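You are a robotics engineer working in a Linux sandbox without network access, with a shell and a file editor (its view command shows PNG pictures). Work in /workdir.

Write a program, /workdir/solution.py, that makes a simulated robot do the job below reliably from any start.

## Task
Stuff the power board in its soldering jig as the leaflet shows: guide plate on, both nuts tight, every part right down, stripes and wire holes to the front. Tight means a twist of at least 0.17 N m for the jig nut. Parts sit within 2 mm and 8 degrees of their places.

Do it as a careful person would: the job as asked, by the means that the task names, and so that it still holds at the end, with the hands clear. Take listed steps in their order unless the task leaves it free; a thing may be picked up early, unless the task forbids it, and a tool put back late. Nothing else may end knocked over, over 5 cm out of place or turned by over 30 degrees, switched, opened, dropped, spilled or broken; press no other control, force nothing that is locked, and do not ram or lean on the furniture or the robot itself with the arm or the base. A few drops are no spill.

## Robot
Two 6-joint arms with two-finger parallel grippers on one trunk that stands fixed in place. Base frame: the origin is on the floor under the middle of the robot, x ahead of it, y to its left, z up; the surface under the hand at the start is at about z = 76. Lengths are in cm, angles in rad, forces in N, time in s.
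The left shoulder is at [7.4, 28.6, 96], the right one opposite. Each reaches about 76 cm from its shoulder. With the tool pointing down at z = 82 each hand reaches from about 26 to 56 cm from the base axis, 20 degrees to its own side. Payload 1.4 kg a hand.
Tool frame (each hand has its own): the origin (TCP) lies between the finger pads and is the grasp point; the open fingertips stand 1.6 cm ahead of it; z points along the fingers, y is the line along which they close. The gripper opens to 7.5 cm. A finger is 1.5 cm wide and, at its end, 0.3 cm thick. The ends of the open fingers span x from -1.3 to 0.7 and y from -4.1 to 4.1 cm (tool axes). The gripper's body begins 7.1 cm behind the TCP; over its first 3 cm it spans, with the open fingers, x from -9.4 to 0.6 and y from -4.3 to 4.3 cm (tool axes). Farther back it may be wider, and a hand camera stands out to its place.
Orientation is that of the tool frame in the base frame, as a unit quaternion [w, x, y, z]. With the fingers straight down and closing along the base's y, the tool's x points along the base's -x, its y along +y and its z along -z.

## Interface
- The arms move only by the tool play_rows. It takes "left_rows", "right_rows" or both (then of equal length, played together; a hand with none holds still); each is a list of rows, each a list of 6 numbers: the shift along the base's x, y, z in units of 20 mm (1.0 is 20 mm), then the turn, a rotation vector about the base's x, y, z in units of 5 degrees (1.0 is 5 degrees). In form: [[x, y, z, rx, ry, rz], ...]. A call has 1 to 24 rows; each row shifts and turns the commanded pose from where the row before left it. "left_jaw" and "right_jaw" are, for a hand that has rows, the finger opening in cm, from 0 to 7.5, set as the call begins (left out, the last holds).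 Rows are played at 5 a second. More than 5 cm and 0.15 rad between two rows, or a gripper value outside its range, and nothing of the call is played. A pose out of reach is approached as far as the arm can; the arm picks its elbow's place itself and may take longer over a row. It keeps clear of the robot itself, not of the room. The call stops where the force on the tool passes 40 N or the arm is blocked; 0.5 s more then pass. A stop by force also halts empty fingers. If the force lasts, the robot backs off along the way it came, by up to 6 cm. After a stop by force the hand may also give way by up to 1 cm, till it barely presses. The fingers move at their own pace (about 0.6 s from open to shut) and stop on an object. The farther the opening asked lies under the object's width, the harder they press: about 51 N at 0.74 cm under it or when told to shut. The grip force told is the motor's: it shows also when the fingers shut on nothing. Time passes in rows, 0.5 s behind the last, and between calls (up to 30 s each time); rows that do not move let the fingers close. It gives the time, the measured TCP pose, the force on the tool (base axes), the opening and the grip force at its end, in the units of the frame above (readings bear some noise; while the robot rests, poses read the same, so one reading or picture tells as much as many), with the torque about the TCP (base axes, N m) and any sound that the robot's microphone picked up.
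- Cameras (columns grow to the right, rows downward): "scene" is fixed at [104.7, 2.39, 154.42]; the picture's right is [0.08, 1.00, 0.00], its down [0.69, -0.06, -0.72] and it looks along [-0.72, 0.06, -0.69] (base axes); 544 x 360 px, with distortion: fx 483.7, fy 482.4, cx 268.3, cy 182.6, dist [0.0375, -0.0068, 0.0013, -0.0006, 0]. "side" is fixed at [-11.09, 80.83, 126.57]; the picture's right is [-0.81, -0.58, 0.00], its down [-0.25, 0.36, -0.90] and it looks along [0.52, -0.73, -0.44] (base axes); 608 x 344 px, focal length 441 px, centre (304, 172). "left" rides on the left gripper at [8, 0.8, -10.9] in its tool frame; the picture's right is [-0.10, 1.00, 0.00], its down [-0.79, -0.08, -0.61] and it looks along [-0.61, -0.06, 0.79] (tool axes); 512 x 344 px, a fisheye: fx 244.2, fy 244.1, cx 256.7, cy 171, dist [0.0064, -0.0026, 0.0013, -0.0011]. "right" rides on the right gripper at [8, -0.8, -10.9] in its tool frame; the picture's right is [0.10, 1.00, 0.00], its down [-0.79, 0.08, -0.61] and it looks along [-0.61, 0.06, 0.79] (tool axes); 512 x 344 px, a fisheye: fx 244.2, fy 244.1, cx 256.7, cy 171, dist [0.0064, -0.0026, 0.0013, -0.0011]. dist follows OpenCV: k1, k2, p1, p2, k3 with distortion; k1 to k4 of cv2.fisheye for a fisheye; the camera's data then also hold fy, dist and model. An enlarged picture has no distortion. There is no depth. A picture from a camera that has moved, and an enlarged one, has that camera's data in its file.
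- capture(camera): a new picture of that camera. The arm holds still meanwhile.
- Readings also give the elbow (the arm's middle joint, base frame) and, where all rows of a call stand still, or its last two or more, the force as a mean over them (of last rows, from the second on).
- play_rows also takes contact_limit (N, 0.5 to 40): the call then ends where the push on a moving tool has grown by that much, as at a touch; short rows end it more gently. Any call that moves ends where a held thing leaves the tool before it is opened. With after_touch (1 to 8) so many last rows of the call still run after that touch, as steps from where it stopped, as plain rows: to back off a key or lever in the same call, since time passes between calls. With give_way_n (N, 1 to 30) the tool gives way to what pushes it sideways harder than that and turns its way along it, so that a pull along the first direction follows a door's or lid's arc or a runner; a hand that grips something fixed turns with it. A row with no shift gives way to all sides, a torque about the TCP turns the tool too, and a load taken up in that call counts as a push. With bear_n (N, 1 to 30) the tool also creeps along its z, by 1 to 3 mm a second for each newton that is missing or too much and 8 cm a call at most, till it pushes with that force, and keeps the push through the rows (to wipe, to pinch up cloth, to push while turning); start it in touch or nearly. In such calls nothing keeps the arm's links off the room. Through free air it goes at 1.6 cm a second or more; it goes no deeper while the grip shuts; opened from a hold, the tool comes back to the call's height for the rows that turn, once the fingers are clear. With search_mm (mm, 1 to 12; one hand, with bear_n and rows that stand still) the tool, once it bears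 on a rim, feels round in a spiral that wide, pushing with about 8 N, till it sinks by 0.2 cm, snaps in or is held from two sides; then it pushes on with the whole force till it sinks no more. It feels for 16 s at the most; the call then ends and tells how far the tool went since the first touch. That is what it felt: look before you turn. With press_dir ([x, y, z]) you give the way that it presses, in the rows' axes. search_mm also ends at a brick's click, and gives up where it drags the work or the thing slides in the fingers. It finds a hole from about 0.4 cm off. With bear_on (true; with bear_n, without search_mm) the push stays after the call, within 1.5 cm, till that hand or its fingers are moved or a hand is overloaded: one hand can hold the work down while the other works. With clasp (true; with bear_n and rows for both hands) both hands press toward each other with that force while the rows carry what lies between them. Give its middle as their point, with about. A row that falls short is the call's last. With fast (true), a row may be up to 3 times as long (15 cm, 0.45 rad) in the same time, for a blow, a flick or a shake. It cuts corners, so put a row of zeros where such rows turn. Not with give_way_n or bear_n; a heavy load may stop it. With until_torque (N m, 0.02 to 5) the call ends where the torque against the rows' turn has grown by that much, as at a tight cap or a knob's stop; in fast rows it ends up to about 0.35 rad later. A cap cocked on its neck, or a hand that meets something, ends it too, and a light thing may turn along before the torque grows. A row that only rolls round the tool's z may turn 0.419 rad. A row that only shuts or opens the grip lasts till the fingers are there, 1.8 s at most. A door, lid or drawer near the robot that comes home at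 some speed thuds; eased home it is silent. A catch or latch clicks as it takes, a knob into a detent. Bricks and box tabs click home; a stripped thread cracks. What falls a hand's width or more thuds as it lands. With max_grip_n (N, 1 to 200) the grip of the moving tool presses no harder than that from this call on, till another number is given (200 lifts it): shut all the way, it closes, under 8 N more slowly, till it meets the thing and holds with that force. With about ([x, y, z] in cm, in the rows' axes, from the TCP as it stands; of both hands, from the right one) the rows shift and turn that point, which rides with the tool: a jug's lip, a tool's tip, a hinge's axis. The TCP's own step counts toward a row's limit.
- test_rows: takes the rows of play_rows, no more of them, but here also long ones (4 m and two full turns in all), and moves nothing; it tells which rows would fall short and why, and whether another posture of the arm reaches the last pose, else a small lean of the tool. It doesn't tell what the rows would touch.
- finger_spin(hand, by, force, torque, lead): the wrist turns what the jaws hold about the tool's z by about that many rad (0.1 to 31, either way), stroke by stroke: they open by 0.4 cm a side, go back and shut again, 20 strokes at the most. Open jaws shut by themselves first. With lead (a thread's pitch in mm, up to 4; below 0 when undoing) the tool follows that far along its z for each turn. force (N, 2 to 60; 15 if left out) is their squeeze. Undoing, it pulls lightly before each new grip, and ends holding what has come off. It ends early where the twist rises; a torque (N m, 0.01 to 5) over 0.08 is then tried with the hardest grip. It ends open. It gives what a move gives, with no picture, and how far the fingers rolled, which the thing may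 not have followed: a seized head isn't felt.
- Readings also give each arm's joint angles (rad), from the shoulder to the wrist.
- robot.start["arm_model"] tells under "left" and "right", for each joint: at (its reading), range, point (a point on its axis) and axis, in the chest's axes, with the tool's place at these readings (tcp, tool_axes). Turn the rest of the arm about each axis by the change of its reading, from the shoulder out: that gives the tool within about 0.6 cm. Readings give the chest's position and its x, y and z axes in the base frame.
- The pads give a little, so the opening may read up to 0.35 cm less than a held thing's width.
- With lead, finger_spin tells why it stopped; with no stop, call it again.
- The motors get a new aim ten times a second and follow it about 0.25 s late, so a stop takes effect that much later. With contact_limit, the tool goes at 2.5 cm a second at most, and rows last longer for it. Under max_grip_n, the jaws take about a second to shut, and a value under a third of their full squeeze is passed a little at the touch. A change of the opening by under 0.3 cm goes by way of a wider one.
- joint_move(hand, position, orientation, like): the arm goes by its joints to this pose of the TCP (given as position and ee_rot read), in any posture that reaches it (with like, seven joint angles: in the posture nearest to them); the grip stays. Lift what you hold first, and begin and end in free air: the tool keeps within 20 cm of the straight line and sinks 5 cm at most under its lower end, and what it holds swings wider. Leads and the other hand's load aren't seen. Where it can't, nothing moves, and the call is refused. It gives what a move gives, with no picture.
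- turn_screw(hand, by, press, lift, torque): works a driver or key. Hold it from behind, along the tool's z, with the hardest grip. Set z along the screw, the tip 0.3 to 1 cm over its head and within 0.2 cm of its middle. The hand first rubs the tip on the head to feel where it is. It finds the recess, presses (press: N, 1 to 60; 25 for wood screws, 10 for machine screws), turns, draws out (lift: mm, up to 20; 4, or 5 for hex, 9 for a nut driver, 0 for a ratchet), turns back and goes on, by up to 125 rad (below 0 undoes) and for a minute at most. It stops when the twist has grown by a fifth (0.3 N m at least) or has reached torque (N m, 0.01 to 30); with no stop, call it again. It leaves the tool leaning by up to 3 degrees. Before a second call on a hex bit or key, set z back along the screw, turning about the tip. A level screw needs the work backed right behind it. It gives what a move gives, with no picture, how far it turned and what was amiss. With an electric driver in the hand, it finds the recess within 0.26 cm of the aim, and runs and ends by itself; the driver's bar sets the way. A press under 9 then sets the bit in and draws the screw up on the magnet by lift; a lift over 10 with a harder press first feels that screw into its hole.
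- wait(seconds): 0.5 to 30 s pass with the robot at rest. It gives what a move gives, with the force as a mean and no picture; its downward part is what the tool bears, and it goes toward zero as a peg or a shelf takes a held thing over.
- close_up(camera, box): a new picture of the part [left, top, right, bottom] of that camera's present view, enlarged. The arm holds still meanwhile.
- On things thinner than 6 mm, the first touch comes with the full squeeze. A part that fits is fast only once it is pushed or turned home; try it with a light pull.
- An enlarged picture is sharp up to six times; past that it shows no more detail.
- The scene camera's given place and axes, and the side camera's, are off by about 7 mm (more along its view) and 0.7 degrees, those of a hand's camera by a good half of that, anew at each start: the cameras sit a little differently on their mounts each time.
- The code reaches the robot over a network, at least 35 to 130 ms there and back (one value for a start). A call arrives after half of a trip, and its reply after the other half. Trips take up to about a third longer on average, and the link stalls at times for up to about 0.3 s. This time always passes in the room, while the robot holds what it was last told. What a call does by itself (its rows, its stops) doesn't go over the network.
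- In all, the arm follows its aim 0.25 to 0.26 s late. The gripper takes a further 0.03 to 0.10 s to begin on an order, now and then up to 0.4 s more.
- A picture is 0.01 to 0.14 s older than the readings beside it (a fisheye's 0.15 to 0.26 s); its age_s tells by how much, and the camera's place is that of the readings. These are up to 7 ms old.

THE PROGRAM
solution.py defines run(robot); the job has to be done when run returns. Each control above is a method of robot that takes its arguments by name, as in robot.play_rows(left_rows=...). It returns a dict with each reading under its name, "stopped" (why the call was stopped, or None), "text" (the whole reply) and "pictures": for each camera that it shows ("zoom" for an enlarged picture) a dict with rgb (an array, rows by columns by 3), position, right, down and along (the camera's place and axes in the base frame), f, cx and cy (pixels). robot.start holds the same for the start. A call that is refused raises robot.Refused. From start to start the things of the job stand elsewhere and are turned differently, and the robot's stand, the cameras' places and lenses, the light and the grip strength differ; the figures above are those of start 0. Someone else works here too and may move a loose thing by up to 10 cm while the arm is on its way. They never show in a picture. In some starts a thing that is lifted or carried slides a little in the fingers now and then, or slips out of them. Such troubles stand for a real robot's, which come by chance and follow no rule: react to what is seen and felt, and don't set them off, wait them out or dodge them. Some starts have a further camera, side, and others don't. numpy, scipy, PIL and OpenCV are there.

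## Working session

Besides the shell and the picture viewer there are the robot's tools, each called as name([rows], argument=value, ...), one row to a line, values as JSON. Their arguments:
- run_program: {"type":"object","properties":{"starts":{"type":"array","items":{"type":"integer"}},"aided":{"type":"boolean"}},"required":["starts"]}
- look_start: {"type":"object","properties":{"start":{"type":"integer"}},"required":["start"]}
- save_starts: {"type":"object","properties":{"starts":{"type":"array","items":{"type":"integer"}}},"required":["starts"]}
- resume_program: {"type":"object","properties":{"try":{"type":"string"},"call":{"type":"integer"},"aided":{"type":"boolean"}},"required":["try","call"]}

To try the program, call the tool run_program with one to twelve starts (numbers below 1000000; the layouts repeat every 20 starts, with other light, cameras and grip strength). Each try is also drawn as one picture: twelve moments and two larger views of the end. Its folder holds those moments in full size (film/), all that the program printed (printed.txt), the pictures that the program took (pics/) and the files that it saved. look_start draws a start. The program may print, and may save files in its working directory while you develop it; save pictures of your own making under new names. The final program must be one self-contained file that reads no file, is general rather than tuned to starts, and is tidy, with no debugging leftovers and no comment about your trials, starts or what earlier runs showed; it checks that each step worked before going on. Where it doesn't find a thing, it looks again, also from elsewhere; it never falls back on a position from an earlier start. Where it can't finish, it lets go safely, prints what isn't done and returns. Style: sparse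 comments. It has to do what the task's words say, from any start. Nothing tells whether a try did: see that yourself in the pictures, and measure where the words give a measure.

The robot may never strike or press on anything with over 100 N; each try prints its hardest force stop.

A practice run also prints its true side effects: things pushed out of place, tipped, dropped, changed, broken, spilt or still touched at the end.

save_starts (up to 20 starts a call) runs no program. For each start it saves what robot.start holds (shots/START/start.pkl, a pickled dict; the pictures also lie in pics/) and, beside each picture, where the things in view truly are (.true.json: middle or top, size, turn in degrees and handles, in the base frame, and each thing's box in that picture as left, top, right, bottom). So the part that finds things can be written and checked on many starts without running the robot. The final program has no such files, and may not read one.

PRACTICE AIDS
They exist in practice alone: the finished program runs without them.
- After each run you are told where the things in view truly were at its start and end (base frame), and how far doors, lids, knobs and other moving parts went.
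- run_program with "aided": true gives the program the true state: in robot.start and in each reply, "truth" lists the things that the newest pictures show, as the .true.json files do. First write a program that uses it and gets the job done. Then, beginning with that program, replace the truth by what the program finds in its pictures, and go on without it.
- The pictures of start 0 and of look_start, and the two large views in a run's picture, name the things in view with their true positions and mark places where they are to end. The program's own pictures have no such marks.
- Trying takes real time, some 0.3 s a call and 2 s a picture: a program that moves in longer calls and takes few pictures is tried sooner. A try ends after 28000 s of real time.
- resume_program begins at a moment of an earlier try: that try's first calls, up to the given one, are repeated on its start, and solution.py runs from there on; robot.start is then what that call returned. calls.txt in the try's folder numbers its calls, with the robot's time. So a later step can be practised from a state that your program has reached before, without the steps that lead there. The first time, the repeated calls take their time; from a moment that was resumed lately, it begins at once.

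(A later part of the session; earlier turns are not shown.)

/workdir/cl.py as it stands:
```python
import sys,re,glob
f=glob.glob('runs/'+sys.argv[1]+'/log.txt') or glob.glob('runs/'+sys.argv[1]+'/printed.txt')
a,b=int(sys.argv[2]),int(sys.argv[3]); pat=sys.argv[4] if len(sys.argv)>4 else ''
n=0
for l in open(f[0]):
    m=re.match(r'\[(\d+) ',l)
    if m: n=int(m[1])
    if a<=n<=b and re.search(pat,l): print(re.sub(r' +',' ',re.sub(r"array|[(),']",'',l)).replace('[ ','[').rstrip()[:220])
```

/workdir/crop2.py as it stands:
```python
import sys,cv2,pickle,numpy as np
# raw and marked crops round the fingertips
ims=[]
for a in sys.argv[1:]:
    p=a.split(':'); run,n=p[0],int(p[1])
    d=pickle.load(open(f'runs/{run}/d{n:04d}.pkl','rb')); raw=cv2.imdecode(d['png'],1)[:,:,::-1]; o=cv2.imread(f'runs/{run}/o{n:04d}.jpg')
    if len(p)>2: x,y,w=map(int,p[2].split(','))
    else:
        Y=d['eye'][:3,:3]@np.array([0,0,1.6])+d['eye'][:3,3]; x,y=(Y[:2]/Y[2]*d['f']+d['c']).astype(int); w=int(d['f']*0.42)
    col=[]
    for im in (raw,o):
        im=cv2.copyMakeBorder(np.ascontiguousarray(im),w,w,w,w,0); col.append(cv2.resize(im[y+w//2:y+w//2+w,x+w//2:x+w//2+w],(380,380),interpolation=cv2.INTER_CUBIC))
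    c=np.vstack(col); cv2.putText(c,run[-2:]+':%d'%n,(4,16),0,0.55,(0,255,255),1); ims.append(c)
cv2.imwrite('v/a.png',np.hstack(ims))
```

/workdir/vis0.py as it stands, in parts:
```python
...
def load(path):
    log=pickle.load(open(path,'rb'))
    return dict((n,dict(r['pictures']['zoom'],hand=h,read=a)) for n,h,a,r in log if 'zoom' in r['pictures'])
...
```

```bash
cd /workdir; python cl.py 030_start39 734 800
```

```text
[734 1117s] observe left [0.06 -0.05 0.01 -0.14 -0.02 -0.01] 58
[734 1117s] anchor True
[734 1117s] sunkfit film capacitor [-0.04 -0.04 0.08 0.03 0. -1.96] 0.81 46
[734 1117s] sunkfit film capacitor False 0.57 33
[734 1117s] sunkfit film capacitor False 0.60 36
[734 1117s] sunkfit film capacitor [-0.04 0.01 -0.08 -5.46 0.75 5.75] 0.87 52
[734 1117s] sunkfit film capacitor [-0.06 0.13 -0.13 -6.88 1.24 0.82] 0.91 52
[734 1117s] sunkfit film capacitor False 0.54 32
[734 1117s] sunkfit film capacitor False 0.61 35
[734 1117s] seen_down True 1
[734 1117s] STEP ring choke -2.0 4.8
[734 1117s] take_stock 0
[734 1117s] best_way 51 right [53.29 -14.93 80.61]
[735 1122s] go left [26. 44. 95.] miss [0.53 0.29 0. 0.25 -0.44 -0.56]
[736 1126s] go right [52.24 -14.93 83.36] miss [0.03 0.09 0.02 0.4 0.27 -0.32]
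[737 1126s] anchor False
[737 1126s] sight_small ring choke [[25.14 6.56 1.52 0. 0. -0.14]]
[738 1127s] go right [52.31 -14.93 82.75] miss [-0.21 -0.17 -0.22 -0.16 0.75 -0.3 ]
[739 1127s] anchor False
[739 1127s] sight_small ring choke [[25.25 6.31 1.26 0. 0. 0.19]]
[740 1129s] go right [52.06 -15.06 80.89] miss [-0.13 0. -0.03 -0.13 0.1 0.08]
[744 1133s] settle True 4 [-0.07 -0.01 0.02 -0.13 -0.09 0. ]
[745 1134s] grip 0 2.54 51.8
[746 1136s] go right [52.12 -15.05 87.8 ] miss [0.02 -0.07 0.11 -0.08 0.19 -0. ]
[747 1136s] load ring choke True [0.01 0. 0. 0.38 -0.02 -0.01] 0.82 65
[748 1140s] go right [49.81 11.88 87.8 ] miss [0.2 -0.32 0.51 0.59 -0.15 -0.39]
[749 1140s] load ring choke True [0.01 0.06 -0.01 0.22 0.01 0.07] 0.96 72
[749 1140s] anchor False
[750 1143s] go right [39.66 4.17 90.89] miss [-1.03 -0.31 -0.93 -0.49 1.73 0.43]
[751 1143s] observe right [0.13 0.16 0.39 0.57 -0.62 -0.23] 162
[751 1143s] anchor True
[752 1146s] go right [49.81 11.88 87.8 ] miss [3.68 2.45 2.92 10.78 -9.32 -1.82]
[753 1148s] go right [49.8 11.96 83.9 ] miss [-1.65 -0.48 0.32 -4.66 3.67 2.73]
[757 1152s] settle False 4 [0.16 -0.04 0.2 -0.59 0.74 -0.11]
[758 1152s] load ring choke True NOT SEEN 0.11 4
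[758 1152s] anchor False
[758 1152s] held_off [-0.1 -0.12 1.34 11.2 6.68 0.09]
[758 1152s] held_off [-0.1 -0.12 1.34 11.2 6.68 0.09]
[759 1154s] dip np.float640.2646809844870699
[759 1154s] held_off [-0.08 -0.13 1.29 11.17 6.63 0.09]
[759 1154s] held_off [-0.08 -0.13 1.29 11.17 6.63 0.09]
[760 1155s] dip np.float640.20550425881212497
[760 1155s] held_off [-0.08 -0.13 1.29 11.17 6.63 0.09]
[760 1155s] held_off [-0.08 -0.13 1.29 11.17 6.63 0.09]
[761 1156s] dip np.float640.20550425881212497
[761 1156s] held_off [-0.08 -0.13 1.29 11.17 6.63 0.09]
[762 1158s] held_off [-0.13 -0.09 0.33 1.31 1.33 0.02]
[762 1158s] creep [-0.13 -0.09 0.33 1.31 1.33 0.02] F [-6.8 -7.5 4.2]
[762 1158s] held_off [-0.32 0.07 0.58 11.62 7.22 0.07]
[763 1160s] held_off [-0.21 0.04 0.39 1.63 1.24 0.38]
[763 1160s] creep [-0.21 0.04 0.39 1.63 1.24 0.38] F [-4.8 -5.3 3.7]
[763 1160s] held_off [-0.39 0.19 0.68 11.97 7.1 0.4 ]
[764 1161s] held_off [-0.21 0.04 0.39 1.63 1.24 0.38]
[764 1161s] creep [-0.21 0.04 0.39 1.63 1.24 0.38] F [-2.5 -3.4 4.5]
[764 1161s] held_off [-0.39 0.19 0.68 11.97 7.1 0.4 ]
[764 1161s] held_off [-0.39 0.19 0.68 11.97 7.1 0.4 ]
[765 1163s] held_off [0.7 -0.18 0.12 0.44 -2.4 0.2 ]
[765 1163s] creep [0.7 -0.18 0.12 0.44 -2.4 0.2 ] F [-2.8 -4.9 2.2]
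[766 1165s] bear 2 F [-6. -10.5 4. ] Tz 0.03 None
[767 1167s] held_off [0.5 -0.3 0.6 -0.5 -1.74 -0.24]
[767 1167s] creep [0.5 -0.3 0.6 -0.5 -1.74 -0.24] F [-5. -7. 10.]
[767 1167s] held_off [0.5 -0.3 0.4 -0.5 -1.74 -0.24]
[767 1167s] held_off [0.5 -0.3 0.4 -0.5 -1.74 -0.24]
[767 1167s] lower_in False 20 False
[768 1169s] go right [50.03 11.79 84.17] miss [0.02 -0.1 0.24 0.09 -0.36 0.02]
[769 1170s] go right [49.75 11.88 87.8 ] miss [0.24 -0.35 0.18 -0.01 -0.58 -0.94]
[770 1170s] load ring choke True NOT SEEN 0.36 29
[770 1170s] observe right [-0.06 -0.07 -0.14 -0.37 0.11 0.08] 43
[770 1170s] anchor True
[771 1172s] go right [49.8 11.96 83.9 ] miss [0.16 -0.04 -0.16 0.03 -0.19 -0.07]
[772 1173s] settle True 1 [0.05 0.05 0.19 0.38 0.16 0.05]
[773 1173s] load ring choke True NOT SEEN 0.19 8
[773 1173s] anchor False
[773 1173s] held_off [-0. -0.01 1.35 10.62 5.7 -0.01]
[773 1173s] held_off [-0. -0.01 1.35 10.62 5.7 -0.01]
[774 1175s] dip np.float640.26766529909732917
[774 1175s] held_off [0.02 -0.03 1.23 10.55 5.61 -0.01]
[774 1175s] held_off [0.02 -0.03 1.23 10.55 5.61 -0.01]
[774 1175s] held_off [0.02 -0.03 1.23 10.55 5.61 -0.01]
[775 1177s] held_off [-0.13 0.09 0.28 0.92 0.59 -0.04]
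[775 1177s] creep [-0.13 0.09 0.28 0.92 0.59 -0.04] F [-2.6 -3.5 2.7]
[775 1177s] held_off [-0.32 0.25 0.57 11.23 6.49 -0.04]
[776 1178s] held_off [-0.17 0.12 0.3 0.99 0.69 -0.05]
[776 1178s] creep [-0.17 0.12 0.3 0.99 0.69 -0.05] F [-1.9 -2.3 4.2]
[776 1178s] held_off [-0.35 0.28 0.6 11.3 6.58 -0.04]
[777 1180s] held_off [-0.15 0.12 0.31 0.99 0.56 0.05]
[777 1180s] creep [-0.15 0.12 0.31 0.99 0.56 0.05] F [-1.3 -0.9 4.7]
[777 1180s] held_off [-0.33 0.28 0.6 11.31 6.45 0.05]
[777 1180s] held_off [-0.33 0.28 0.6 11.31 6.45 0.05]
[778 1182s] held_off [0.73 0.05 0.18 0.25 -2.95 -0.31]
[778 1182s] creep [0.73 0.05 0.18 0.25 -2.95 -0.31] F [1.3 -0.2 1.2]
[779 1184s] bear 2 F [-7.6 -11. 3.5] Tz 0.02 None
[780 1186s] held_off [0.74 -0.06 0.61 0.12 -1.34 -0.76]
[780 1186s] creep [0.74 -0.06 0.61 0.12 -1.34 -0.76] F [-6.8 -10.1 8.3]
[780 1186s] held_off [0.74 -0.06 0.41 0.12 -1.34 -0.76]
[780 1186s] held_off [0.74 -0.06 0.41 0.12 -1.34 -0.76]
[780 1186s] lower_in False 12 False
[781 1187s] go right [50.25 11.53 84.2 ] miss [-0.11 -0.19 -0.03 -0.34 0.21 0.07]
[782 1189s] go right [50.88 11.87 87.8 ] miss [0.5 0.37 -0.81 -0.38 0.78 0.26]
[783 1189s] load ring choke True NOT SEEN 0.33 26
[783 1189s] observe right [-0.04 -0.02 -0.06 -0.01 0.08 -0.04] 136
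[783 1189s] anchor True
[784 1192s] go right [50.94 11.94 84.27] miss [0.33 0.01 0.19 0.13 -0.54 -0.06]
[787 1195s] settle True 3 [-0.04 0.02 0.04 0.72 -0.06 0.42]
[788 1195s] load ring choke True NOT SEEN 0.33 26
[788 1195s] observe right [-0.1 -0.3 0.09 -0.13 0.37 -0.34] 88
[788 1195s] anchor True
[789 1197s] settle True 1 [-0.12 -0.08 -0.13 0.44 -0.34 0.19]
[790 1197s] load ring choke True NOT SEEN 0.33 26
[790 1197s] observe right [-0.09 -0.12 -0.02 -0.1 0.2 -0.14] 93
[790 1197s] anchor True
[790 1197s] held_off [-0. 0.03 1.65 -10.47 5.78 -0.34]
[790 1197s] held_off [-0. 0.03 1.65 -10.47 5.78 -0.34]
[791 1199s] dip np.float640.5705781532486167
[791 1199s] held_off [-0.29 0.2 1.55 -10.24 6.22 -0.07]
[791 1199s] held_off [-0.29 0.2 1.55 -10.24 6.22 -0.07]
[792 1200s] dip np.float640.4744321208181912
[792 1200s] held_off [-0.18 0.1 1.19 -10.52 5.91 -0.12]
[792 1200s] held_off [-0.18 0.1 1.19 -10.52 5.91 -0.12]
[793 1202s] held_off [-0.07 0.24 -0.08 -0.62 0.32 -0.16]
[793 1202s] creep [-0.07 0.24 -0.08 -0.62 0.32 -0.16] F [-7.3 -8.2 -0.1]
[793 1202s] held_off [-0.3 0. 0.15 -10.94 6.2 -0.15]
[793 1202s] held_off [-0.3 0. 0.15 -10.94 6.2 -0.15]
[793 1202s] held_off [-0.3 0. 0.15 -10.94 6.2 -0.15]
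[793 1202s] held_off [-0.3 0. 0.15 -10.94 6.2 -0.15]
[794 1204s] held_off [1.76 0.46 0.86 0.59 -3.92 -2.15]
[794 1204s] creep [1.76 0.46 0.86 0.59 -3.92 -2.15] F [-3.8 -3.1 -1.2]
[795 1206s] bear 2 F [0.2 -0.5 1.6] Tz -0.01 None
[796 1208s] held_off [1.81 -0.17 0.69 -1.95 0.71 -3.34]
[796 1208s] creep [1.81 -0.17 0.69 -1.95 0.71 -3.34] F [-3.5 -5.9 6.7]
[796 1208s] held_off [1.81 -0.17 0.49 -1.95 0.71 -3.34]
[796 1208s] held_off [1.81 -0.17 0.49 -1.95 0.71 -3.34]
[796 1208s] lower_in False 15 True
[797 1210s] go right [50.32 10.45 84.38] miss [-0.28 -0.48 -1.46 -1.64 1.23 -0.14]
[798 1211s] go right [49.6 11.88 87.8 ] miss [0.11 -0.26 0.1 0.25 -0.3 -0.68]
[799 1211s] load ring choke True NOT SEEN 0.38 30
[799 1211s] anchor False
[800 1214s] go right [39.66 4.17 90.89] miss [-0.57 -0.37 -0.72 -0.9 1.54 0.2 ]
```

```bash
cd /workdir; ls runs/030_start39 | grep '^d0[789]' | tr '\n' ' '
```

```text
d0706.pkl d0708.pkl d0710.pkl d0717.pkl d0719.pkl d0725.pkl d0734.pkl d0737.pkl d0739.pkl d0747.pkl d0749.pkl d0751.pkl d0758.pkl d0770.pkl d0773.pkl d0783.pkl d0788.pkl d0790.pkl d0799.pkl d0801.pkl d0805.pkl d0813.pkl d0816.pkl d0819.pkl d0827.pkl d0830.pkl d0834.pkl d0846.pkl d0848.pkl d0852.pkl d0858.pkl d0861.pkl d0863.pkl d0867.pkl d0876.pkl d0882.pkl d0884.pkl d0895.pkl d0897.pkl d0901.pkl d0909.pkl d0913.pkl d0915.pkl d0925.pkl d0927.pkl d0929.pkl d0931.pkl d0933.pkl d0935.pkl d0937.pkl d0939.pkl d0941.pkl d0944.pkl d0947.pkl d0950.pkl d0952.pkl d0954.pkl d0956.pkl d0958.pkl d0960.pkl d0962.pkl d0964.pkl d0966.pkl d0969.pkl d0971.pkl d0973.pkl d0975.pkl d0977.pkl d0979.pkl d0981.pkl d0983.pkl d0985.pkl d0988.pkl d0991.pkl d0994.pkl d0996.pkl d0998.pkl 
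```

```bash
cd /workdir; python crop2.py 030_start39:749 030_start39:751 030_start39:758 030_start39:770 ; python mv.py 030_start39 748 758; cat mv.py
```

```text
748 follow 12 q   919   918  1222   184  2331   600 | dq   509   481  -740   238   403   351 | cmd-q     1    16    -7    16    13    20 | sl0    -2   -24   -21    24    -7    -1 | F [ -7. -10.   0.]
750 follow 10 q   778  1003   571  1439  1780   752 | dq  -141    85  -651  1255  -551   152 | cmd-q    -2   -13   105   -31   -31   -16 | sl0     6    26   -13    18    15    16 | F [0. 2. 2.]
752 follow 10 q   932   901  1227   438  2306   601 | dq   154  -102   655 -1001   526  -150 | cmd-q   -13    38    31  -272    37   -18 | sl0     0     0     0     0     0     0 | F [-10.  -4.  10.]
753 follow 7 q   905  1014  1270   -55  2365   637 | dq   -27   113    43  -493    59    35 | cmd-q     3   -15    33    96   -16   -15 | sl0   -13    38    20   -70    18   -16 | F [-0. -1.  2.]
754 settle 2 q   905   995  1316   -65  2356   624 | dq     0   -19    47   -10    -9   -13 | cmd-q    21   -67    21   176   -27   -43 | sl0     3   -15    22    96   -16   -15 | F [ 8.  8. -4.]
755 settle 2 q   922   953  1316    11  2338   597 | dq    17   -42     0    76   -18   -26 | cmd-q    18   -26    10   176   -11   -27 | sl0    21   -32    20   176   -18   -24 | F [ 5.  3. -4.]
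756 settle 2 q   921   953  1316    20  2338   597 | dq    -1     0     0     9     0     0 | cmd-q   -11    36     5    29    -7   -11 | sl0     8   -28    10    35   -13   -22 | F [-0.  0.  2.]
757 settle 2 q   919   960  1316    20  2338   604 | dq    -2     7     0     0     0     6 | cmd-q   -14    34     3   -25    -3    12 | sl0   -11    36     5    24    -7   -11 | F [-2. -1.  3.]
import sys,pickle,numpy as np
np.set_printoptions(linewidth=220,suppress=True,precision=0)
M=pickle.load(open('runs/%s/moves.pkl'%sys.argv[1],'rb')); a,b=int(sys.argv[2]),int(sys.argv[3])
for n,side,q,c,cm,q2,band,free,tool,rd,fn in M:
    if a<=n<=b:
        i=lambda v: ' '.join('%5d'%x for x in np.round(v*1000))
        mot=np.array(rd[9:])[[0,1,3,4,5,6]]
        print(n,fn[:6].ljust(6),len(cm),'q',i(q2),'| dq',i(q2-q),'| cmd-q',i(cm[-1]-q2),'| sl0',i(c-q),'| F',np.array(rd[:3]))
        if len(sys.argv)>4: print('    band',i(band))
```

View /workdir/v/a.png

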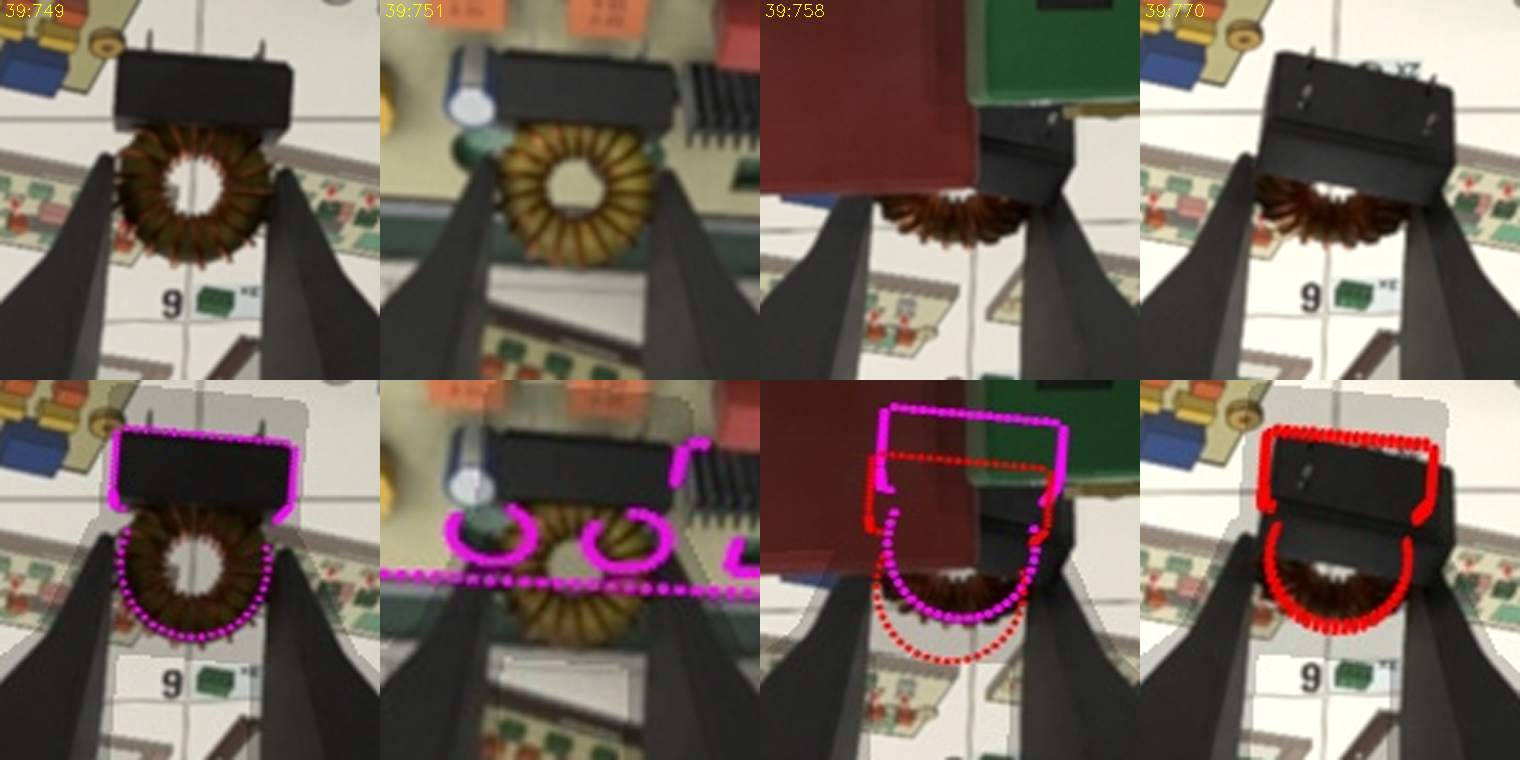

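```bash
cd /workdir; cat > p1.py <<'E'
import sys,pickle,glob,numpy as np
np.set_printoptions(linewidth=220,suppress=True,precision=0)
M=pickle.load(open('runs/030_start39/moves.pkl','rb'))
for m in M:
    if m[0] in (750,752): print(m[0]); print(np.diff(np.vstack([m[3],m[4]]),axis=0)*1000)
# all big end errors, and peak joint steps
for f in sorted(glob.glob('runs/030_*/moves.pkl')):
    M=pickle.load(open(f,'rb')); out=[]; rows=0; extra={0.08:0,0.1:0,0.13:0}
    for n,side,q,c,cm,q2,band,free,tool,rd,fn in M:
        rows+=len(cm)
        if fn=='follow' and free:
            d=np.abs(np.diff(np.vstack([c,cm]),axis=0))[:,1:5].max(1)
            for k in extra: extra[k]+=np.maximum(d/k-1,0).sum()
            e=np.abs(cm[-1]-q2)-band
            if e.max()>0.05: out.append('%d:j%d:%d(pk %d)'%(n,e.argmax(),e.max()*1000,d.max()*1000))
    print(f[5:16],rows,{k:int(v) for k,v in extra.items()},' '.join(out))
E
python p1.py
```

```text
750
[[  -0.  -65.  -13.   15.   -0.   -1.]
 [ -27.  -36.  -36.  197. -104.   64.]
 [ -17.  -20.  -53.  184.  -79.   46.]
 [ -19.   -5.  -66.  174.  -83.   31.]
 [ -20.   72.  -77.  165.  -84.   18.]
 [ -21.   21.  -86.  159.  -84.    7.]
 [ -22.   33.  -96.  156.  -83.  -34.]
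 [ -22.   45. -107.  155.  -80.  -11.]
 [   0.    0.    0.    0.    0.    0.]
 [   0.    0.    0.    0.    0.    0.]]
752
[[   0.   -0.    0.   -0.    0.    0.]
 [  29. -101.  184. -204.   94.   24.]
 [  22.  -44.  127. -171.   80.    1.]
 [  21.  -27.  106. -169.   81.  -40.]
 [  20.  -12.   90. -171.   81.  -18.]
 [  18.   66.   76. -177.   80.  -30.]
 [  17.   18.   60. -185.   77.  -44.]
 [  14.   35.   43. -196.   71.  -60.]
 [   0.    0.    0.    0.    0.    0.]
 [   0.    0.    0.    0.    0.    0.]]
030_start34 3742 {0.08: 335, 0.1: 186, 0.13: 83} 104:j2:59(pk 47)
030_start35 3865 {0.08: 434, 0.1: 257, 0.13: 122} 
030_start36 3438 {0.08: 289, 0.1: 155, 0.13: 68} 
030_start37 3714 {0.08: 406, 0.1: 235, 0.13: 105} 154:j2:107(pk 68)
030_start38 4087 {0.08: 454, 0.1: 273, 0.13: 136} 271:j2:51(pk 163)
030_start39 5104 {0.08: 789, 0.1: 450, 0.13: 199} 114:j2:54(pk 99) 504:j2:54(pk 243) 750:j2:85(pk 196) 752:j3:253(pk 203) 753:j3:77(pk 63) 782:j2:51(pk 101) 845:j2:114(pk 269) 980:j2:59(pk 110) 1058:j2:52(pk 102)
030_start40 3474 {0.08: 322, 0.1: 176, 0.13: 78} 88:j2:84(pk 76) 90:j2:57(pk 484) 106:j2:52(pk 65)
030_start41 3631 {0.08: 376, 0.1: 216, 0.13: 98} 735:j3:55(pk 348) 749:j3:50(pk 50)
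030_start42 3780 {0.08: 410, 0.1: 238, 0.13: 108} 
030_start43 3527 {0.08: 324, 0.1: 175, 0.13: 77} 
030_start44 3467 {0.08: 376, 0.1: 223, 0.13: 107} 74:j2:50(pk 288) 78:j2:52(pk 127) 80:j2:151(pk 87) 82:j2:60(pk 424) 355:j2:53(pk 260)
030_start45 3511 {0.08: 325, 0.1: 181, 0.13: 82} 51:j2:61(pk 122)
```

```bash
cd /workdir; python cl.py 030_start40 56 125 | cut -c1-170; python mv.py 030_start40 80 96
```

```text
[56 86s] settle True 1 [-0.02 -0.05 -0.23 -0.14 -0.11 0.05]
[57 86s] load guide plate True [0.06 -0.01 -0.03 0.16 0.08 -0.07] 0.93 368
[57 86s] observe left [0.01 0.15 -0.06 0.14 0.1 0.12] 103
[57 86s] anchor True
[61 90s] settle False 4 [-0.07 0.02 0.1 0.16 -0.02 0.05]
[62 90s] load guide plate True [0.06 -0.01 -0.03 0.15 0.07 -0.08] 0.93 370
[62 90s] observe left [0. -0.04 0.02 -0.03 -0.03 -0.02] 102
[62 90s] anchor True
[63 93s] dip 1.9
[63 93s] held_off [0.1 0.17 2.34 0.38 -0.38 -0.08]
[64 96s] bear 6 F [7. -3.9 0. ] Tz 0.1 None
[64 96s] held_off [-0.18 -0.29 1.98 -0.13 0.07 -0.07]
[64 96s] held_off [-0.18 -0.29 1.98 -0.13 0.07 -0.07]
[64 96s] held_off [-0.18 -0.29 1.98 -0.13 0.07 -0.07]
[65 96s] load guide plate True [0.06 -0.01 -0.03 0.15 0.08 -0.09] 0.95 376
[65 96s] observe left [0.1 -0.05 0.08 -0.1 -0.23 0.01] 98
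[65 96s] anchor True
[65 96s] held_off [-0.12 -0.18 2.06 0.09 -0.03 -0.07]
[65 96s] held_off [-0.12 -0.18 2.06 0.09 -0.03 -0.07]
[66 98s] go left [44.14 10.12 85.08] miss [-0.19 0.03 0.01 -0.08 0.26 0. ]
[67 99s] go left [44.33 10.01 86.6 ] miss [-0.09 -0.02 -0.19 0.02 0.35 0.07]
[68 99s] load guide plate True [0.06 -0.01 -0.03 0.19 0.08 -0.09] 0.92 366
[68 99s] observe left [-0.02 0.02 -0.03 0.04 0.05 0. ] 103
[68 99s] anchor True
[69 101s] go left [44.58 9.9 85.09] miss [0.01 -0.07 0.02 -0.1 0.02 0.07]
[70 102s] settle True 1 [-0.05 -0.05 0.02 -0.04 0.15 0.07]
[71 102s] load guide plate True [0.06 -0.01 -0.03 0.17 0.07 -0.09] 0.94 373
[71 102s] observe left [-0.05 0.01 -0.06 0.05 0.13 -0.02] 102
[71 102s] anchor True
[72 104s] dip 1.9
[72 104s] held_off [-0.11 -0.1 1.2 -0.56 0.34 -0.09]
[72 104s] held_off [-0.11 -0.1 1.2 -0.56 0.34 -0.09]
[72 104s] held_off [-0.11 -0.1 1.2 -0.56 0.34 -0.09]
[73 108s] bear 7 F [9.6 -6. -0.7] Tz 0.08 None
[73 108s] held_off [-0.06 0.02 0.24 0.12 0.03 -0.1 ]
[73 108s] held_off [-0.06 0.02 0.24 0.12 0.03 -0.1 ]
[74 112s] bear 7 F [10.1 -5.2 -0.6] Tz 0.07 None
[74 112s] held_off [-0.06 0.02 0.24 0.12 0.03 -0.1 ]
[74 112s] held_off [-0.06 0.02 0.24 0.12 0.03 -0.1 ]
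[75 116s] bear 7 F [9.1 -5.9 -0.5] Tz 0.16 None
[76 116s] load guide plate True [0.06 0.01 -0.04 0.18 0.02 -0.12] 0.94 374
[76 116s] observe left [-0.05 -0.05 -0.08 0. 0.05 -0.05] 72
[76 116s] anchor True
[76 116s] held_off [-0. 0. 0.15 0.14 -0.04 -0.17]
[77 117s] go left [44.32 10.01 82.24] miss [0.01 -0. 0.05 0. 0. -0. ]
[78 118s] grip 4.96 4.96 0.1
[79 120s] go left [44.31 10.01 87.19] miss [-0.19 0.08 -0.48 0.3 0.76 0.04]
[80 120s] observe left [-0.01 0. -0.02 0.01 0.09 0. ] 483
[80 120s] sight_large guide plate [-0.03 -0.06 0.26 0. 0. -0.19]
[80 120s] STEP nut 11.4 1.8
[81 124s] go left [26. 44. 95.] miss [0.02 -0.07 -0.36 -0.08 -0.06 -0.6 ]
[82 129s] go right [39.36 4.1 90.66] miss [-0.15 -0.15 0.24 0.54 -0.36 -0.62]
[83 129s] observe right [0.42 -0.77 -0.26 -2.16 1.01 2.13] 415
[83 129s] anchor True
[84 131s] go right [40.36 13.1 88.66] miss [0.16 -0.25 -0.03 -0.13 -0.28 -0.43]
[85 131s] observe right [-0.17 -0.07 -0.39 0.04 0.21 0.48] 500
[85 131s] anchor True
[86 134s] go right [44.36 1.1 87.66] miss [-0.8 -0.07 -0.45 -1.06 0.29 1.25]
[87 134s] observe right [-0.05 0.01 0.04 -0.26 0.22 -0.1 ] 422
[87 134s] anchor True
[88 137s] go right [37.36 9.1 87.66] miss [-0.67 -0.21 -1.38 0.25 1.89 0.25]
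[89 137s] observe right [0.01 -0.06 0. 0.07 0.03 0.09] 435
[89 137s] anchor True
[89 137s] turning_room right 18 95 -30
[90 142s] go right [26. -44. 95.] miss [0.61 0.18 1.07 1.94 -0.77 0.78]
[91 146s] go left [38. 13. 90.] miss [0.36 0.39 -0.14 0.6 -0.83 0.64]
[92 146s] observe left [0.12 -0.05 0.02 -0.08 -0.31 0.03] 350
[92 146s] anchor True
[92 146s] take_stock [nut [-3.96 -10.65 -1.4 ] nut [4.07 -10.61 -1.58]]
[93 150s] go left [26. 44. 95.] miss [0.3 0.01 -0.15 0.9 -0.81 -0.09]
[94 155s] go right [35.35 5.61 81.98] miss [0.38 0.32 1.52 2.15 -0.17 0.22]
[95 155s] observe right [0.1 0.07 0.05 0.06 -0.04 -0.04] 196
[95 155s] anchor True
[95 155s] sight_small nut [[4.03 -10.65 -1.44 0. 0. 0. ]]
[96 157s] go right [35.31 5.65 80.72] miss [0.02 -0.01 0.6 1.06 0.61 0.09]
[97 157s] observe right [-0.06 -0.09 -0.13 -0.21 0.1 0.07] 178
[97 157s] anchor True
[97 157s] sight_small nut [[4.02 -10.65 -1.42 0. 0. 0. ]]
[98 158s] CALL play_rows {} [stops so far: 1 the hardest at 40 N stopped in row 3 right hand: the force on the tool passed its limit at 40 N the readings are from after t
[98 158s] go right [35.31 5.66 79.14] miss [0.09 0.18 0.45 1.5 0.42 -0.31]
[100 160s] settle True 2 [0.07 0.03 0.13 0.44 -0.23 0.04]
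[101 161s] grip 0 2.35 50.8
[102 163s] go right [35.25 5.64 85.8 ] miss [-0.07 0.11 -0.03 0.04 -0.06 0.07]
[103 163s] load nut True [0.01 0.09 -0.01 0.32 -0.02 -0. ] 0.98 43
[104 167s] go right [48.54 -1.94 85.8 ] miss [0.03 0.21 0. 0.23 -0.88 0.59]
[105 167s] load nut True [0. 0.13 -0.06 0.1 0.01 -0. ] 1.00 42
[105 167s] observe right [-0.06 0.16 -0.04 0.14 -0.08 0.02] 242
[105 167s] anchor True
[106 169s] go right [48.67 -1.88 83.69] miss [-0.14 -0.09 -0.93 0.07 -0.31 0.02]
[110 173s] settle True 4 [0.01 0.02 -0.03 0.47 -0.85 -0.87]
[111 173s] load nut True [0.01 0.15 -0.07 0.08 0.01 -0. ] 1.00 42
[111 173s] observe right [-0.01 0.04 -0.06 0.05 -0.08 0.08] 229
[111 173s] anchor True
[112 175s] dip 1.4
[113 178s] bear 6 F [5.4 3.2 8.3] Tz 0.09 None
[114 184s] bear 12 F [-9.6 -9.3 1.5] Tz 0.12 None
[115 185s] bear 1 F [6.9 3.5 -5.4] Tz 0.06 None
[115 185s] held_off [-0.01 0.16 0.01 -0.17 -0.31 -0.22]
[116 187s] bear 1 F [10.2 6.3 -1.3] Tz 0.11 None
[117 188s] grip 5.6 5.56 0.1
[118 190s] bear 8 F [-2.2 -0.2 2.4] Tz -0.08 None
[119 190s] observe right [0.04 0.07 0.11 0.14 -0.3 0.11] 287
[119 190s] anchor True
[122 194s] settle True 3 [0.01 -0.02 0.03 0.18 -0.14 -0.42]
[122 194s] regrip 1.970327320446799
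[123 195s] grip 2.1 2.32 19.9
[124 197s] bear 9 F [-8.5 -6.8 0.3] Tz 0.12 None
[124 197s] twist 125 np.float64123.93480863397238 0.12 20.2
[125 198s] grip 5.6 5.63 0.0
81 follow 12 q  -510   101  1824  1216  1584  -496 | dq  -945  -742   788   -25    22  -968 | cmd-q    -7   -23    -5     0    13   -25 | sl0    -4   -31   -16    14     7    -7 | F [ 1. -1. -4.]
82 follow 20 q   772   960   702  1376  1681   755 | dq  1301   907 -1189   165    99  1276 | cmd-q     8    -4    38   -14    14    26 | sl0    -6     9    -9     3    14   -16 | F [-6. -6. -2.]
84 follow 7 q   992   993   742  1036  2032   942 | dq   220    33    40  -340   351   187 | cmd-q     6    25    -2   -26    22    19 | sl0     9    -4    38   -14    15    20 | F [ -8. -14.  -2.]
86 follow 9 q   673  1000   707  1226  1581   212 | dq  -319     7   -35   190  -451  -730 | cmd-q     4     9    41    -6    -6   -26 | sl0     9    33    -2   -17    18    16 | F [-7. -5. -1.]
88 follow 10 q   891  1045   573  1404  1786  1276 | dq   218    45  -134   178   205  1064 | cmd-q     8    -2   104   -57   -15    12 | sl0     4    27    41    -6   -12   -21 | F [-4. -9. -2.]
90 follow 16 q  -550   -78  2090  1094  1598  -498 | dq -1441 -1123  1517  -310  -188 -1774 | cmd-q   -13    30   -77    66   -21   -33 | sl0     0     0     0     0     0     0 | F [-3.  4. -2.]
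91 follow 15 q   439   534  1462  1153  1551   430 | dq   949   433  -362   -63   -33   927 | cmd-q     1    26   -12     1     1    21 | sl0    -8   -22    -5   -13    14   -20 | F [-6.  4. -1.]
93 follow 11 q  -515   112  1822  1229  1577  -511 | dq  -954  -422   360    76    26  -941 | cmd-q     0    13    -4    -9    20   -10 | sl0     5    28   -17     1     1    18 | F [-6. -4. -4.]
94 follow 22 q   927   785  1408   747  1828   907 | dq  1477   863  -683  -347   230  1405 | cmd-q    -2    -6    20   -17    -6     6 | sl0   -10    30   -77    66   -15   -22 | F [1. 0. 3.]
96 follow 2 q   927   785  1426   706  1828   904 | dq     0     0    18   -41     0    -3 | cmd-q   -17   -48    27   -17   -36   -22 | sl0    -2    -6    20   -17    -6    13 | F [5. 7. 0.]
```

```bash
cd /workdir; python mv.py 030_start37 148 160; echo; python mv.py 030_start44 72 92; echo; python mv.py 030_start41 733 738;  echo; python mv.py 030_start39 843 850; cat > p2.py <<'E'
import sys,pickle,glob,numpy as np
# forgets not after a stop
for f in sorted(glob.glob('runs/02[5-9]_*/moves.pkl')+glob.glob('runs/030_*/moves.pkl')):
    M=pickle.load(open(f,'rb'))
    for side in ('left','right'):
        S=[m for m in M if m[1]==side]
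        for a,b in zip(S,S[1:]):
            n,_,q,c,cm,q2,band,free,tool,rd,fn=a
            if free and np.allclose(b[2],b[3]) :
                i=lambda v: ' '.join('%4d'%x for x in np.round(v*1000))
                print(f[5:16],n,fn,'e %d'%(q2[2]*1000),i(cm[-1]-q2),'| next',b[10],b[7],i(b[4][-1]-b[5]),'dq',i(b[5]-b[2]))
E
python p2.py
```

```text
148 settle 2 q   720   920  1040   860  1933   797 | dq     0     0     0   -13     0     2 | cmd-q     0     9     4   -28     0    16 | sl0     0    17     9   -35     0    -7 | F [-4.  5. -1.]
150 dip    7 q   720   930  1040   860  1933   797 | dq     0    10     0     0     0     0 | cmd-q     0    51     0     0     0     0 | sl0     0     9     4   -26     0    16 | F [-4.  4.  3.]
151 follow 13 q   720   927  1056   843  1936   799 | dq     0    -3    15   -17     3     2 | cmd-q    -5    53    46    30    11   -10 | sl0     0    51     0     0     0     0 | F [ 5. -6. 10.]
152 follow 13 q   600  1023   866  1032  1214 -1046 | dq  -120    96  -189   189  -722 -1845 | cmd-q    -1    17    82   -40    22   -26 | sl0    -5    53    46    30    11   -10 | F [-12.   6.   3.]
153 follow 5 q   600  1009   848  1024  1214 -1058 | dq     0   -14   -18    -8     0   -12 | cmd-q    13   -81   117   -98    31   -14 | sl0    -1    17    82   -40    22   -26 | F [12. -6. -1.]
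154 follow 4 q   600  1009   819  1044  1214 -1058 | dq     0     0   -29    20     0     0 | cmd-q    13   -65   129   -65    43   -13 | sl0    13   -81   117   -98    31   -14 | F [ 9. -4.  0.]
155 follow 17 q   716   903   986   975  1924   787 | dq   116  -106   166   -69   710  1845 | cmd-q    12    35   -11   -19    31    33 | sl0     0     0     0     0     0     0 | F [-9. 11. -3.]
157 follow 4 q   720   904  1058   886  1934   806 | dq     4     1    73   -89    10    19 | cmd-q     9    41    21   -54    22    18 | sl0     8    35   -11   -21    17    23 | F [1. 0. 3.]
158 settle 2 q   720   916  1058   860  1934   802 | dq     0    12     0   -26     0    -4 | cmd-q     4    37    11   -44     8   -21 | sl0     8    41    21   -37    16    16 | F [-2.  3.  2.]
159 settle 2 q   720   916  1058   851  1934   790 | dq     0     0     0    -9     0   -12 | cmd-q     2   -37     5   -34     4   -12 | sl0     4    33    11   -35     8   -18 | F [ 0. -1. -4.]

73 follow 12 q  -487    12  1916  1251  1598  -484 | dq  -926  -899   993   -79    -2  -895 | cmd-q    -8    -9     9   -13    19   -18 | sl0    -4   -33     0    11     8    -6 | F [-1. -2. -2.]
74 follow 20 q   765   947   718  1362  1657   754 | dq  1294   910 -1173   148    77  1266 | cmd-q     8    50   -69    50    38    21 | sl0    -5   -18    -9   -15    15   -20 | F [-8. -8. -1.]
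76 follow 7 q   962  1005   728  1075  2001   810 | dq   197    58     9  -287   344    57 | cmd-q     4    17    15   -48    20    15 | sl0     9    37   -33    19    17    18 | F [ -8. -13.  -3.]
78 follow 8 q   640  1038   613  1287  1579    88 | dq  -322    33  -114   212  -422  -722 | cmd-q    13     7    72   -28    -4   -27 | sl0     9    29    19   -31    18    16 | F [-7. -5. -1.]
80 follow 10 q   884  1085   474  1482  1830  1146 | dq   244    47  -140   195   251  1057 | cmd-q     5   -22   171   -88   -11    21 | sl0    13    26    72   -28   -12   -22 | F [-4. -7. -1.]
82 follow 16 q  -505   119  1900  1155  1614  -544 | dq -1389  -966  1426  -327  -216 -1689 | cmd-q   -13    28   -79    80   -24   -46 | sl0     0     0     0     0     0     0 | F [-4.  2. -2.]
83 follow 15 q   449   569  1422  1193  1581   440 | dq   936   557  -494   -58   -17   925 | cmd-q     7    27    -5     7    -6    21 | sl0    -8   -16    14   -14    19   -16 | F [-7.  5. -2.]
85 follow 11 q  -493    18  1920  1236  1599  -488 | dq  -942  -551   498    43    18  -928 | cmd-q    -1    -7     0     6    18   -16 | sl0     8    28   -15     7   -15    18 | F [ 0. -1. -3.]
86 follow 22 q   948   759  1470   708  1940   868 | dq  1453   640  -429  -447   326  1412 | cmd-q    -7    -5    10   -22   -12     2 | sl0   -10    28   -79    80   -16   -26 | F [-0.  0.  2.]
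88 follow 2 q   945   759  1508   651  1940   859 | dq    -3     0    38   -57     0    -9 | cmd-q   -18   -47     5   -10   -43   -19 | sl0    -7    -5    10   -21   -12    12 | F [ 4.  6. -2.]
90 follow 3 q   938   785  1508   624  1940   852 | dq    -7    26     0   -27     0    -7 | cmd-q   -12    11    21   -33   -43   -12 | sl0    -9   -47    19   -18   -43   -17 | F [-2. -2.  7.]
91 settle 2 q   937   785  1508   600  1926   856 | dq    -1     0     0   -24   -14     4 | cmd-q    -4   -44    11   -13   -48    19 | sl0   -10    28    21   -27   -43   -14 | F [ 2.  5. -3.]
92 settle 2 q   937   765  1508   610  1921   864 | dq     0   -20     0    10    -5     7 | cmd-q    -2   -41     5    25   -19    13 | sl0    -4   -44    11   -15   -17    18 | F [ 2.  3. -3.]

733 follow 6 q   799  1086   730   788  2108   610 | dq     0   -31  -174   222    -1     0 | cmd-q    -4   -53     5    -6   -10     6 | sl0    -2     8     3     4   -11     7 | F [ 0. -0. -5.]
735 follow 12 q   321   323  2045    34  1759   246 | dq  -478  -763  1314  -754  -349  -364 | cmd-q    -5    -2    29   -70    -9   -24 | sl0    -4   -42     5    -6   -10     6 | F [ 7. -3. -4.]
737 follow 6 q   332   403  2136  -212  1770   232 | dq    11    80    91  -246    11   -15 | cmd-q     8    33    23   -39    22   -15 | sl0    -8   -15    24   -31   -15   -15 | F [1. 1. 2.]
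738 settle 2 q   332   419  2138  -229  1782   226 | dq     0    16     2   -17    12    -6 | cmd-q     4    22     7   -17    15   -10 | sl0     9    25    19   -21    18   -14 | F [-2.  1.  1.]

843 creep  6 q   869  1091   911   620  2261   702 | dq    -6    45    37   137   -47    79 | cmd-q     7    99   -13     6   -86    44 | sl0     9    84    -7    74    -8     4 | F [ -9. -14.   5.]
844 follow 3 q   869  1061   828   692  2256   702 | dq     0   -30   -82    72    -5     0 | cmd-q     6   -19    35    -7   -12    15 | sl0     7    99   -13     6   -86    44 | F [ 0. -3. -4.]
845 follow 3 q   825  1228   396  1001  2062   720 | dq   -44   167  -433   309  -194    18 | cmd-q    -8   -40   133   -70   -23    15 | sl0     6   -29    35    -7   -16    15 | F [5. 6. 2.]
847 follow 8 q   783   960   728  1392  1745   768 | dq   -42  -268   333   391  -317    47 | cmd-q    -7   -31   -21    21     3   -32 | sl0     0     0     0     0     0     0 | F [-4. -0. -5.]
849 follow 8 q   809  1139   560   872  2029   730 | dq    26   179  -169  -520   284   -37 | cmd-q    20    52   -36    13    40   -28 | sl0    -7   -31   -21    20     3   -32 | F [ 0. -1.  2.]
850 follow 7 q   826  1220   562   804  2053   721 | dq    17    81     3   -68    24    -9 | cmd-q     5    34   -20    -2    18   -17 | sl0     9    39   -20    13    19   -16 | F [-6. -7.  1.]
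025_start5/ 306 follow e 669 -1283 -982 1157  409 -487 -1187 | next follow True   -6   19   -5    8    8  -32 dq -1277 -1001 1162  401 -495 -1155
026_start20 819 follow e 960    0  -26 -183  167  -13    2 | next follow True   -1  -42  -20   15    0   -1 dq    0  -14  -64   87    0    0
028_start27 613 follow e 883  -11  -69   96  -50  -27  -13 | next follow True   -6   12   46  -62  -22  -14 dq -113 -100  111  -66 -711 -2136
028_start27 753 follow e 1379  -24  178 -311  214  -83  -27 | next follow True   -2   24   -7   14    2    6 dq  -21  167 -239  112  -83  -33
030_start37 154 follow e 819   13  -65  129  -65   43  -13 | next follow True   12   35  -11  -19   31   33 dq  116 -106  166  -69  710 1845
030_start39 750 follow e 571   -2  -13  105  -31  -31  -16 | next follow True  -13   38   31 -272   37  -18 dq  154 -102  655 -1001  526 -150
030_start39 845 follow e 395   -8  -40  133  -70  -23   15 | next follow True   -7  -31  -21   21    3  -32 dq  -42 -268  333  391 -317   47
030_start40 88 follow e 573    8   -2  104  -57  -15   12 | next follow True  -13   30  -77   66  -21  -33 dq -1441 -1123 1517 -310 -188 -1774
030_start40 98 follow e 1440  -16   14   29  -28  -36  -14 | next settle True  -13  -41    0    0  -19   17 dq   -2    0    0    0  -13    4
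030_start44 80 follow e 473    5  -22  171  -88  -11   21 | next follow True  -13   28  -79   80  -24  -46 dq -1389 -966 1426 -327 -216 -1689
```

```bash
cd /workdir; grep -h "CALL" runs/030_start40/log.txt | cut -c1-700 | head -3; python mv.py 030_start40 96 101; grep -h "force on the tool passed" runs/028*/log.txt runs/030*/log.txt | cut -c1-260; sed -n 95,101p runs/030_start40/calls.txt | cut -c1-400
```

```text
[98 158s] CALL play_rows {} ['stops so far: 1, the hardest at 40 N', 'stopped in row 3 (right hand): the force on the tool passed its limit at 40 N (the readings are from after the stop); the commanded pose is now the measured one']
[233 363s] CALL play_rows {'until_torque': 0.25} ['stops so far: 1, the hardest at 40 N', 'stopped in row 19 (right hand): the torque grew by the amount asked; the commanded pose is now the measured one']
96 follow 2 q   927   785  1426   706  1828   904 | dq     0     0    18   -41     0    -3 | cmd-q   -17   -48    27   -17   -36   -22 | sl0    -2    -6    20   -17    -6    13 | F [5. 7. 0.]
98 follow 3 q   927   808  1440   671  1828   898 | dq     0    23    15   -35     0    -6 | cmd-q   -16    14    29   -28   -36   -14 | sl0   -17   -48    19   -17   -36   -17 | F [-1.  0.  1.]
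99 settle 2 q   925   808  1440   671  1815   902 | dq    -2     0     0     0   -13     4 | cmd-q   -13   -41     0     0   -19    17 | sl0     0     0     0     0     0     0 | F [ 2.  4. -2.]
100 settle 2 q   921   800  1440   671  1809   902 | dq    -4    -8     0     0    -6     0 | cmd-q   -14   -44     0     0   -15     8 | sl0   -13   -41     0     0   -15    17 | F [ 1.  4. -3.]
101 grip   3 q   921   800  1440   671  1809   902 | dq     0     0     0     0     0     0 | cmd-q    -4   -15     0     0    -7     4 | sl0    -9   -30     0     0   -15     8 | F [1. 4. 0.]
[98 158s] CALL play_rows {} ['stops so far: 1, the hardest at 40 N', 'stopped in row 3 (right hand): the force on the tool passed its limit at 40 N (the readings are from after the stop); the commanded pose is now the measured one']
95 155.5 s close_up
96 156.8 s play_rows
97 156.9 s close_up
98 158.3 s play_rows
99 159.3 s play_rows
100 160.2 s play_rows
101 161.4 s play_rows
```

```bash
cd /workdir; for s in 38 39 43 41; do echo == $s; n=$(grep -n "TROUBLE the hand didn\|TROUBLE the fingers missed the nut" runs/030_start$s/log.txt | cut -d: -f1); for k in $n; do sed -n "$((k-13)),$((k))p" runs/030_start$s/log.txt | grep -v anchor | sed 's/array//g; s/  */ /g' | cut -c1-170; echo; done; done
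```

```text
== 38
[534 891s] sunkfit relay [-0.24 -0.04 -0.27 2.07 -6.14 0.64] 0.98 57
[534 891s] seen_down (True, 1)
[534 891s] STEP relay ((-4.4, -2.2),)
[534 891s] take_stock 0
[534 891s] best_way (36, 'left', ([ 42.42, -15.08, 79.53]))
[535 898s] go ('left', ([ 41.55, -15.09, 82.99]), 'miss', ([-0.25, -0.06, 0.26, -0.39, 0.6 , 1.06]))
[536 898s] sight_small ('relay', [([24.85, -4.05, 0.01, 0. , 0. , 0.71])])
[537 900s] go ('left', ([ 41.69, -14.98, 81.49]), 'miss', ([ 0.13, -0.13, 0.43, -0.74, -0.14, 0.25]))
[538 900s] sight_small ('relay', [([24.78, -4.27, 0.06, 0. , 0. , 1. ])])
[539 901s] go ('left', ([ 41.47, -14.91, 79.95]), 'miss', ([-0.28, 0.26, 0.04, 0.6 , 0.44, -0.1 ]))
[543 906s] settle (False, 4, ([-0.29, 0.45, -0.56, 0.7 , 0.6 , -0.11]))
[543 906s] TROUBLE the hand didn't get round the relay

== 39
[502 778s] take_stock 0
[502 778s] best_way (21, 'left', ([42.74, -8.26, 79.72]))
[503 786s] go ('right', ([ 26., -44., 95.]), 'miss', ([ 0.33, 0.43, -0.2 , 0.22, -0.62, 0.52]))
[504 791s] go ('left', ([42.12, -8.27, 83.2 ]), 'miss', ([ 0.02, 0.22, 0.22, -0.62, -0.51, 0.42]))
[505 791s] observe left [ 0.07 0. -0.08 -0.02 0.06 -0. ] 120
[505 791s] sight_small ('relay', [([18.41, -4.13, 0.02, 0. , 0. , 0.44])])
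[506 793s] go ('left', ([42.03, -8.28, 81.99]), 'miss', ([-0.82, 0.97, -1.23, 2.18, 1.99, 0.29]))
[507 793s] observe left [-0.17 0.25 -0.39 0.56 0.51 0.07] 101
[507 793s] sight_small ('relay', [([18.4 , -4.1 , 0.02, 0. , 0. , 0.41])])
[508 795s] go ('left', ([42.06, -8.27, 80.38]), 'miss', ([-0.23, 0.25, 0.05, 1.1 , 1.03, -0.21]))
[512 799s] settle (False, 4, ([ 0.41, -0.47, 0.19, -0.63, -0.46, 0.03]))
[512 799s] TROUBLE the hand didn't get round the relay

== 43
[377 627s] sunkfit two-way terminal [-0.27 -0.04 -0.28 2.02 -6.63 0.51] 0.97 74
[377 627s] seen_down (True, 1)
[377 627s] STEP three-way terminal ((-2.4, -5.1),)
[377 627s] take_stock 0
[377 627s] best_way (30, 'left', ([ 35.98, -15.09, 79.39]))
[378 632s] go ('left', ([ 35.21, -15.05, 82.86]), 'miss', ([ 0.38, -0.17, 0.55, -0.13, -0.37, 0.35]))
[379 632s] sight_small ('three-way terminal', [([24.83, -8.86, 0.14, 0. , 0. , 0.72])])
[380 634s] go ('left', ([ 35.17, -14.89, 81.3 ]), 'miss', ([ 0.11, -0.16, 0.6 , -0.23, -0.26, -0.07]))
[381 634s] sight_small ('three-way terminal', [([24.98, -8.79, 0.13, 0. , 0. , 0.71])])
[382 635s] go ('left', ([ 35.23, -15.04, 79.7 ]), 'miss', ([ 0.11, -0.42, 0.55, -1.27, -0.46, 0.05]))
[386 639s] settle (False, 4, ([ 0.26, -0.5 , 0.48, -0.74, -0.57, 0.03]))
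[386 639s] TROUBLE the hand didn't get round the three-way terminal

== 41
[85 142s] sight_small ('nut', [([ 4.13, -11.39, -0.91, 0. , 0. , 0. ])])
[86 144s] go ('right', ([34.59, 6.36, 81.6 ]), 'miss', ([-0.1 , 0.02, 0.09, 0.06, 0.03, 0.26]))
[87 144s] observe right [-0.09 -0.06 -0.17 -0.21 0.18 0.1 ] 211
[87 144s] sight_small ('nut', [([ 4.08, -10.63, -1.43, 0. , 0. , -0. ])])
[88 145s] go ('right', ([34.59, 6.36, 82.4 ]), 'miss', ([-0.11, -0.04, -0.04, -0.32, 0.44, 0.18]))
[89 145s] observe right [ 0.1 0.15 0.17 0.37 -0.24 0.02] 230
[89 145s] sight_small ('nut', [([ 4.1 , -11.52, -0.84, 0. , 0. , 0. ])])
[90 147s] go ('right', ([34.48, 6.39, 80.07]), 'miss', ([-0.07, 0.12, -0.09, 0. , 0.26, -0.25]))
[90 147s] settle (True, 0, ([-0.08, 0.12, -0.1 , 0. , 0.26, -0.25]))
[91 148s] grip ((0,), 0.0, 42.8)
[92 149s] grip ((5.38,), 5.38, 0.0)
[92 149s] TROUBLE the fingers missed the nut

[96 163s] go ('left', ([26., 44., 95.]), 'miss', ([ 0.01, -0.15, -0.36, -0.51, 0.51, 0.09]))
[97 168s] go ('right', ([35.76, 6.21, 82.43]), 'miss', ([ 0.37, -0. , 0.26, 0.19, -0.76, 0.07]))
[98 168s] observe right [ 0.14 0.1 0.08 0.24 -0.22 -0.06] 239
[98 168s] sight_small ('nut', [([ 4.22, -11.03, -0.88, 0. , 0. , 0. ])])
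[99 170s] go ('right', ([34.95, 6.26, 81.63]), 'miss', ([-0.12, -0.05, -0.02, -0.25, -0.03, 0.01]))
[100 170s] observe right [-0.08 -0.22 -0.4 -0.42 0.41 -0.08] 192
[100 170s] sight_small ('nut', [([ 4.23, -11.19, -0.81, 0. , 0. , 0. ])])
[101 172s] go ('right', ([34.8 , 6.24, 80.1 ]), 'miss', ([-0.08, -0.03, -0.39, -0.54, 0.55, -0.09]))
[103 174s] settle (True, 2, ([ 0.04, 0.07, 0.08, -0.22, 0.12, 0.16]))
[104 175s] grip ((0,), 0.01, 34.5)
[105 176s] grip ((5.38,), 5.36, 0.1)
[105 176s] TROUBLE the fingers missed the nut
```

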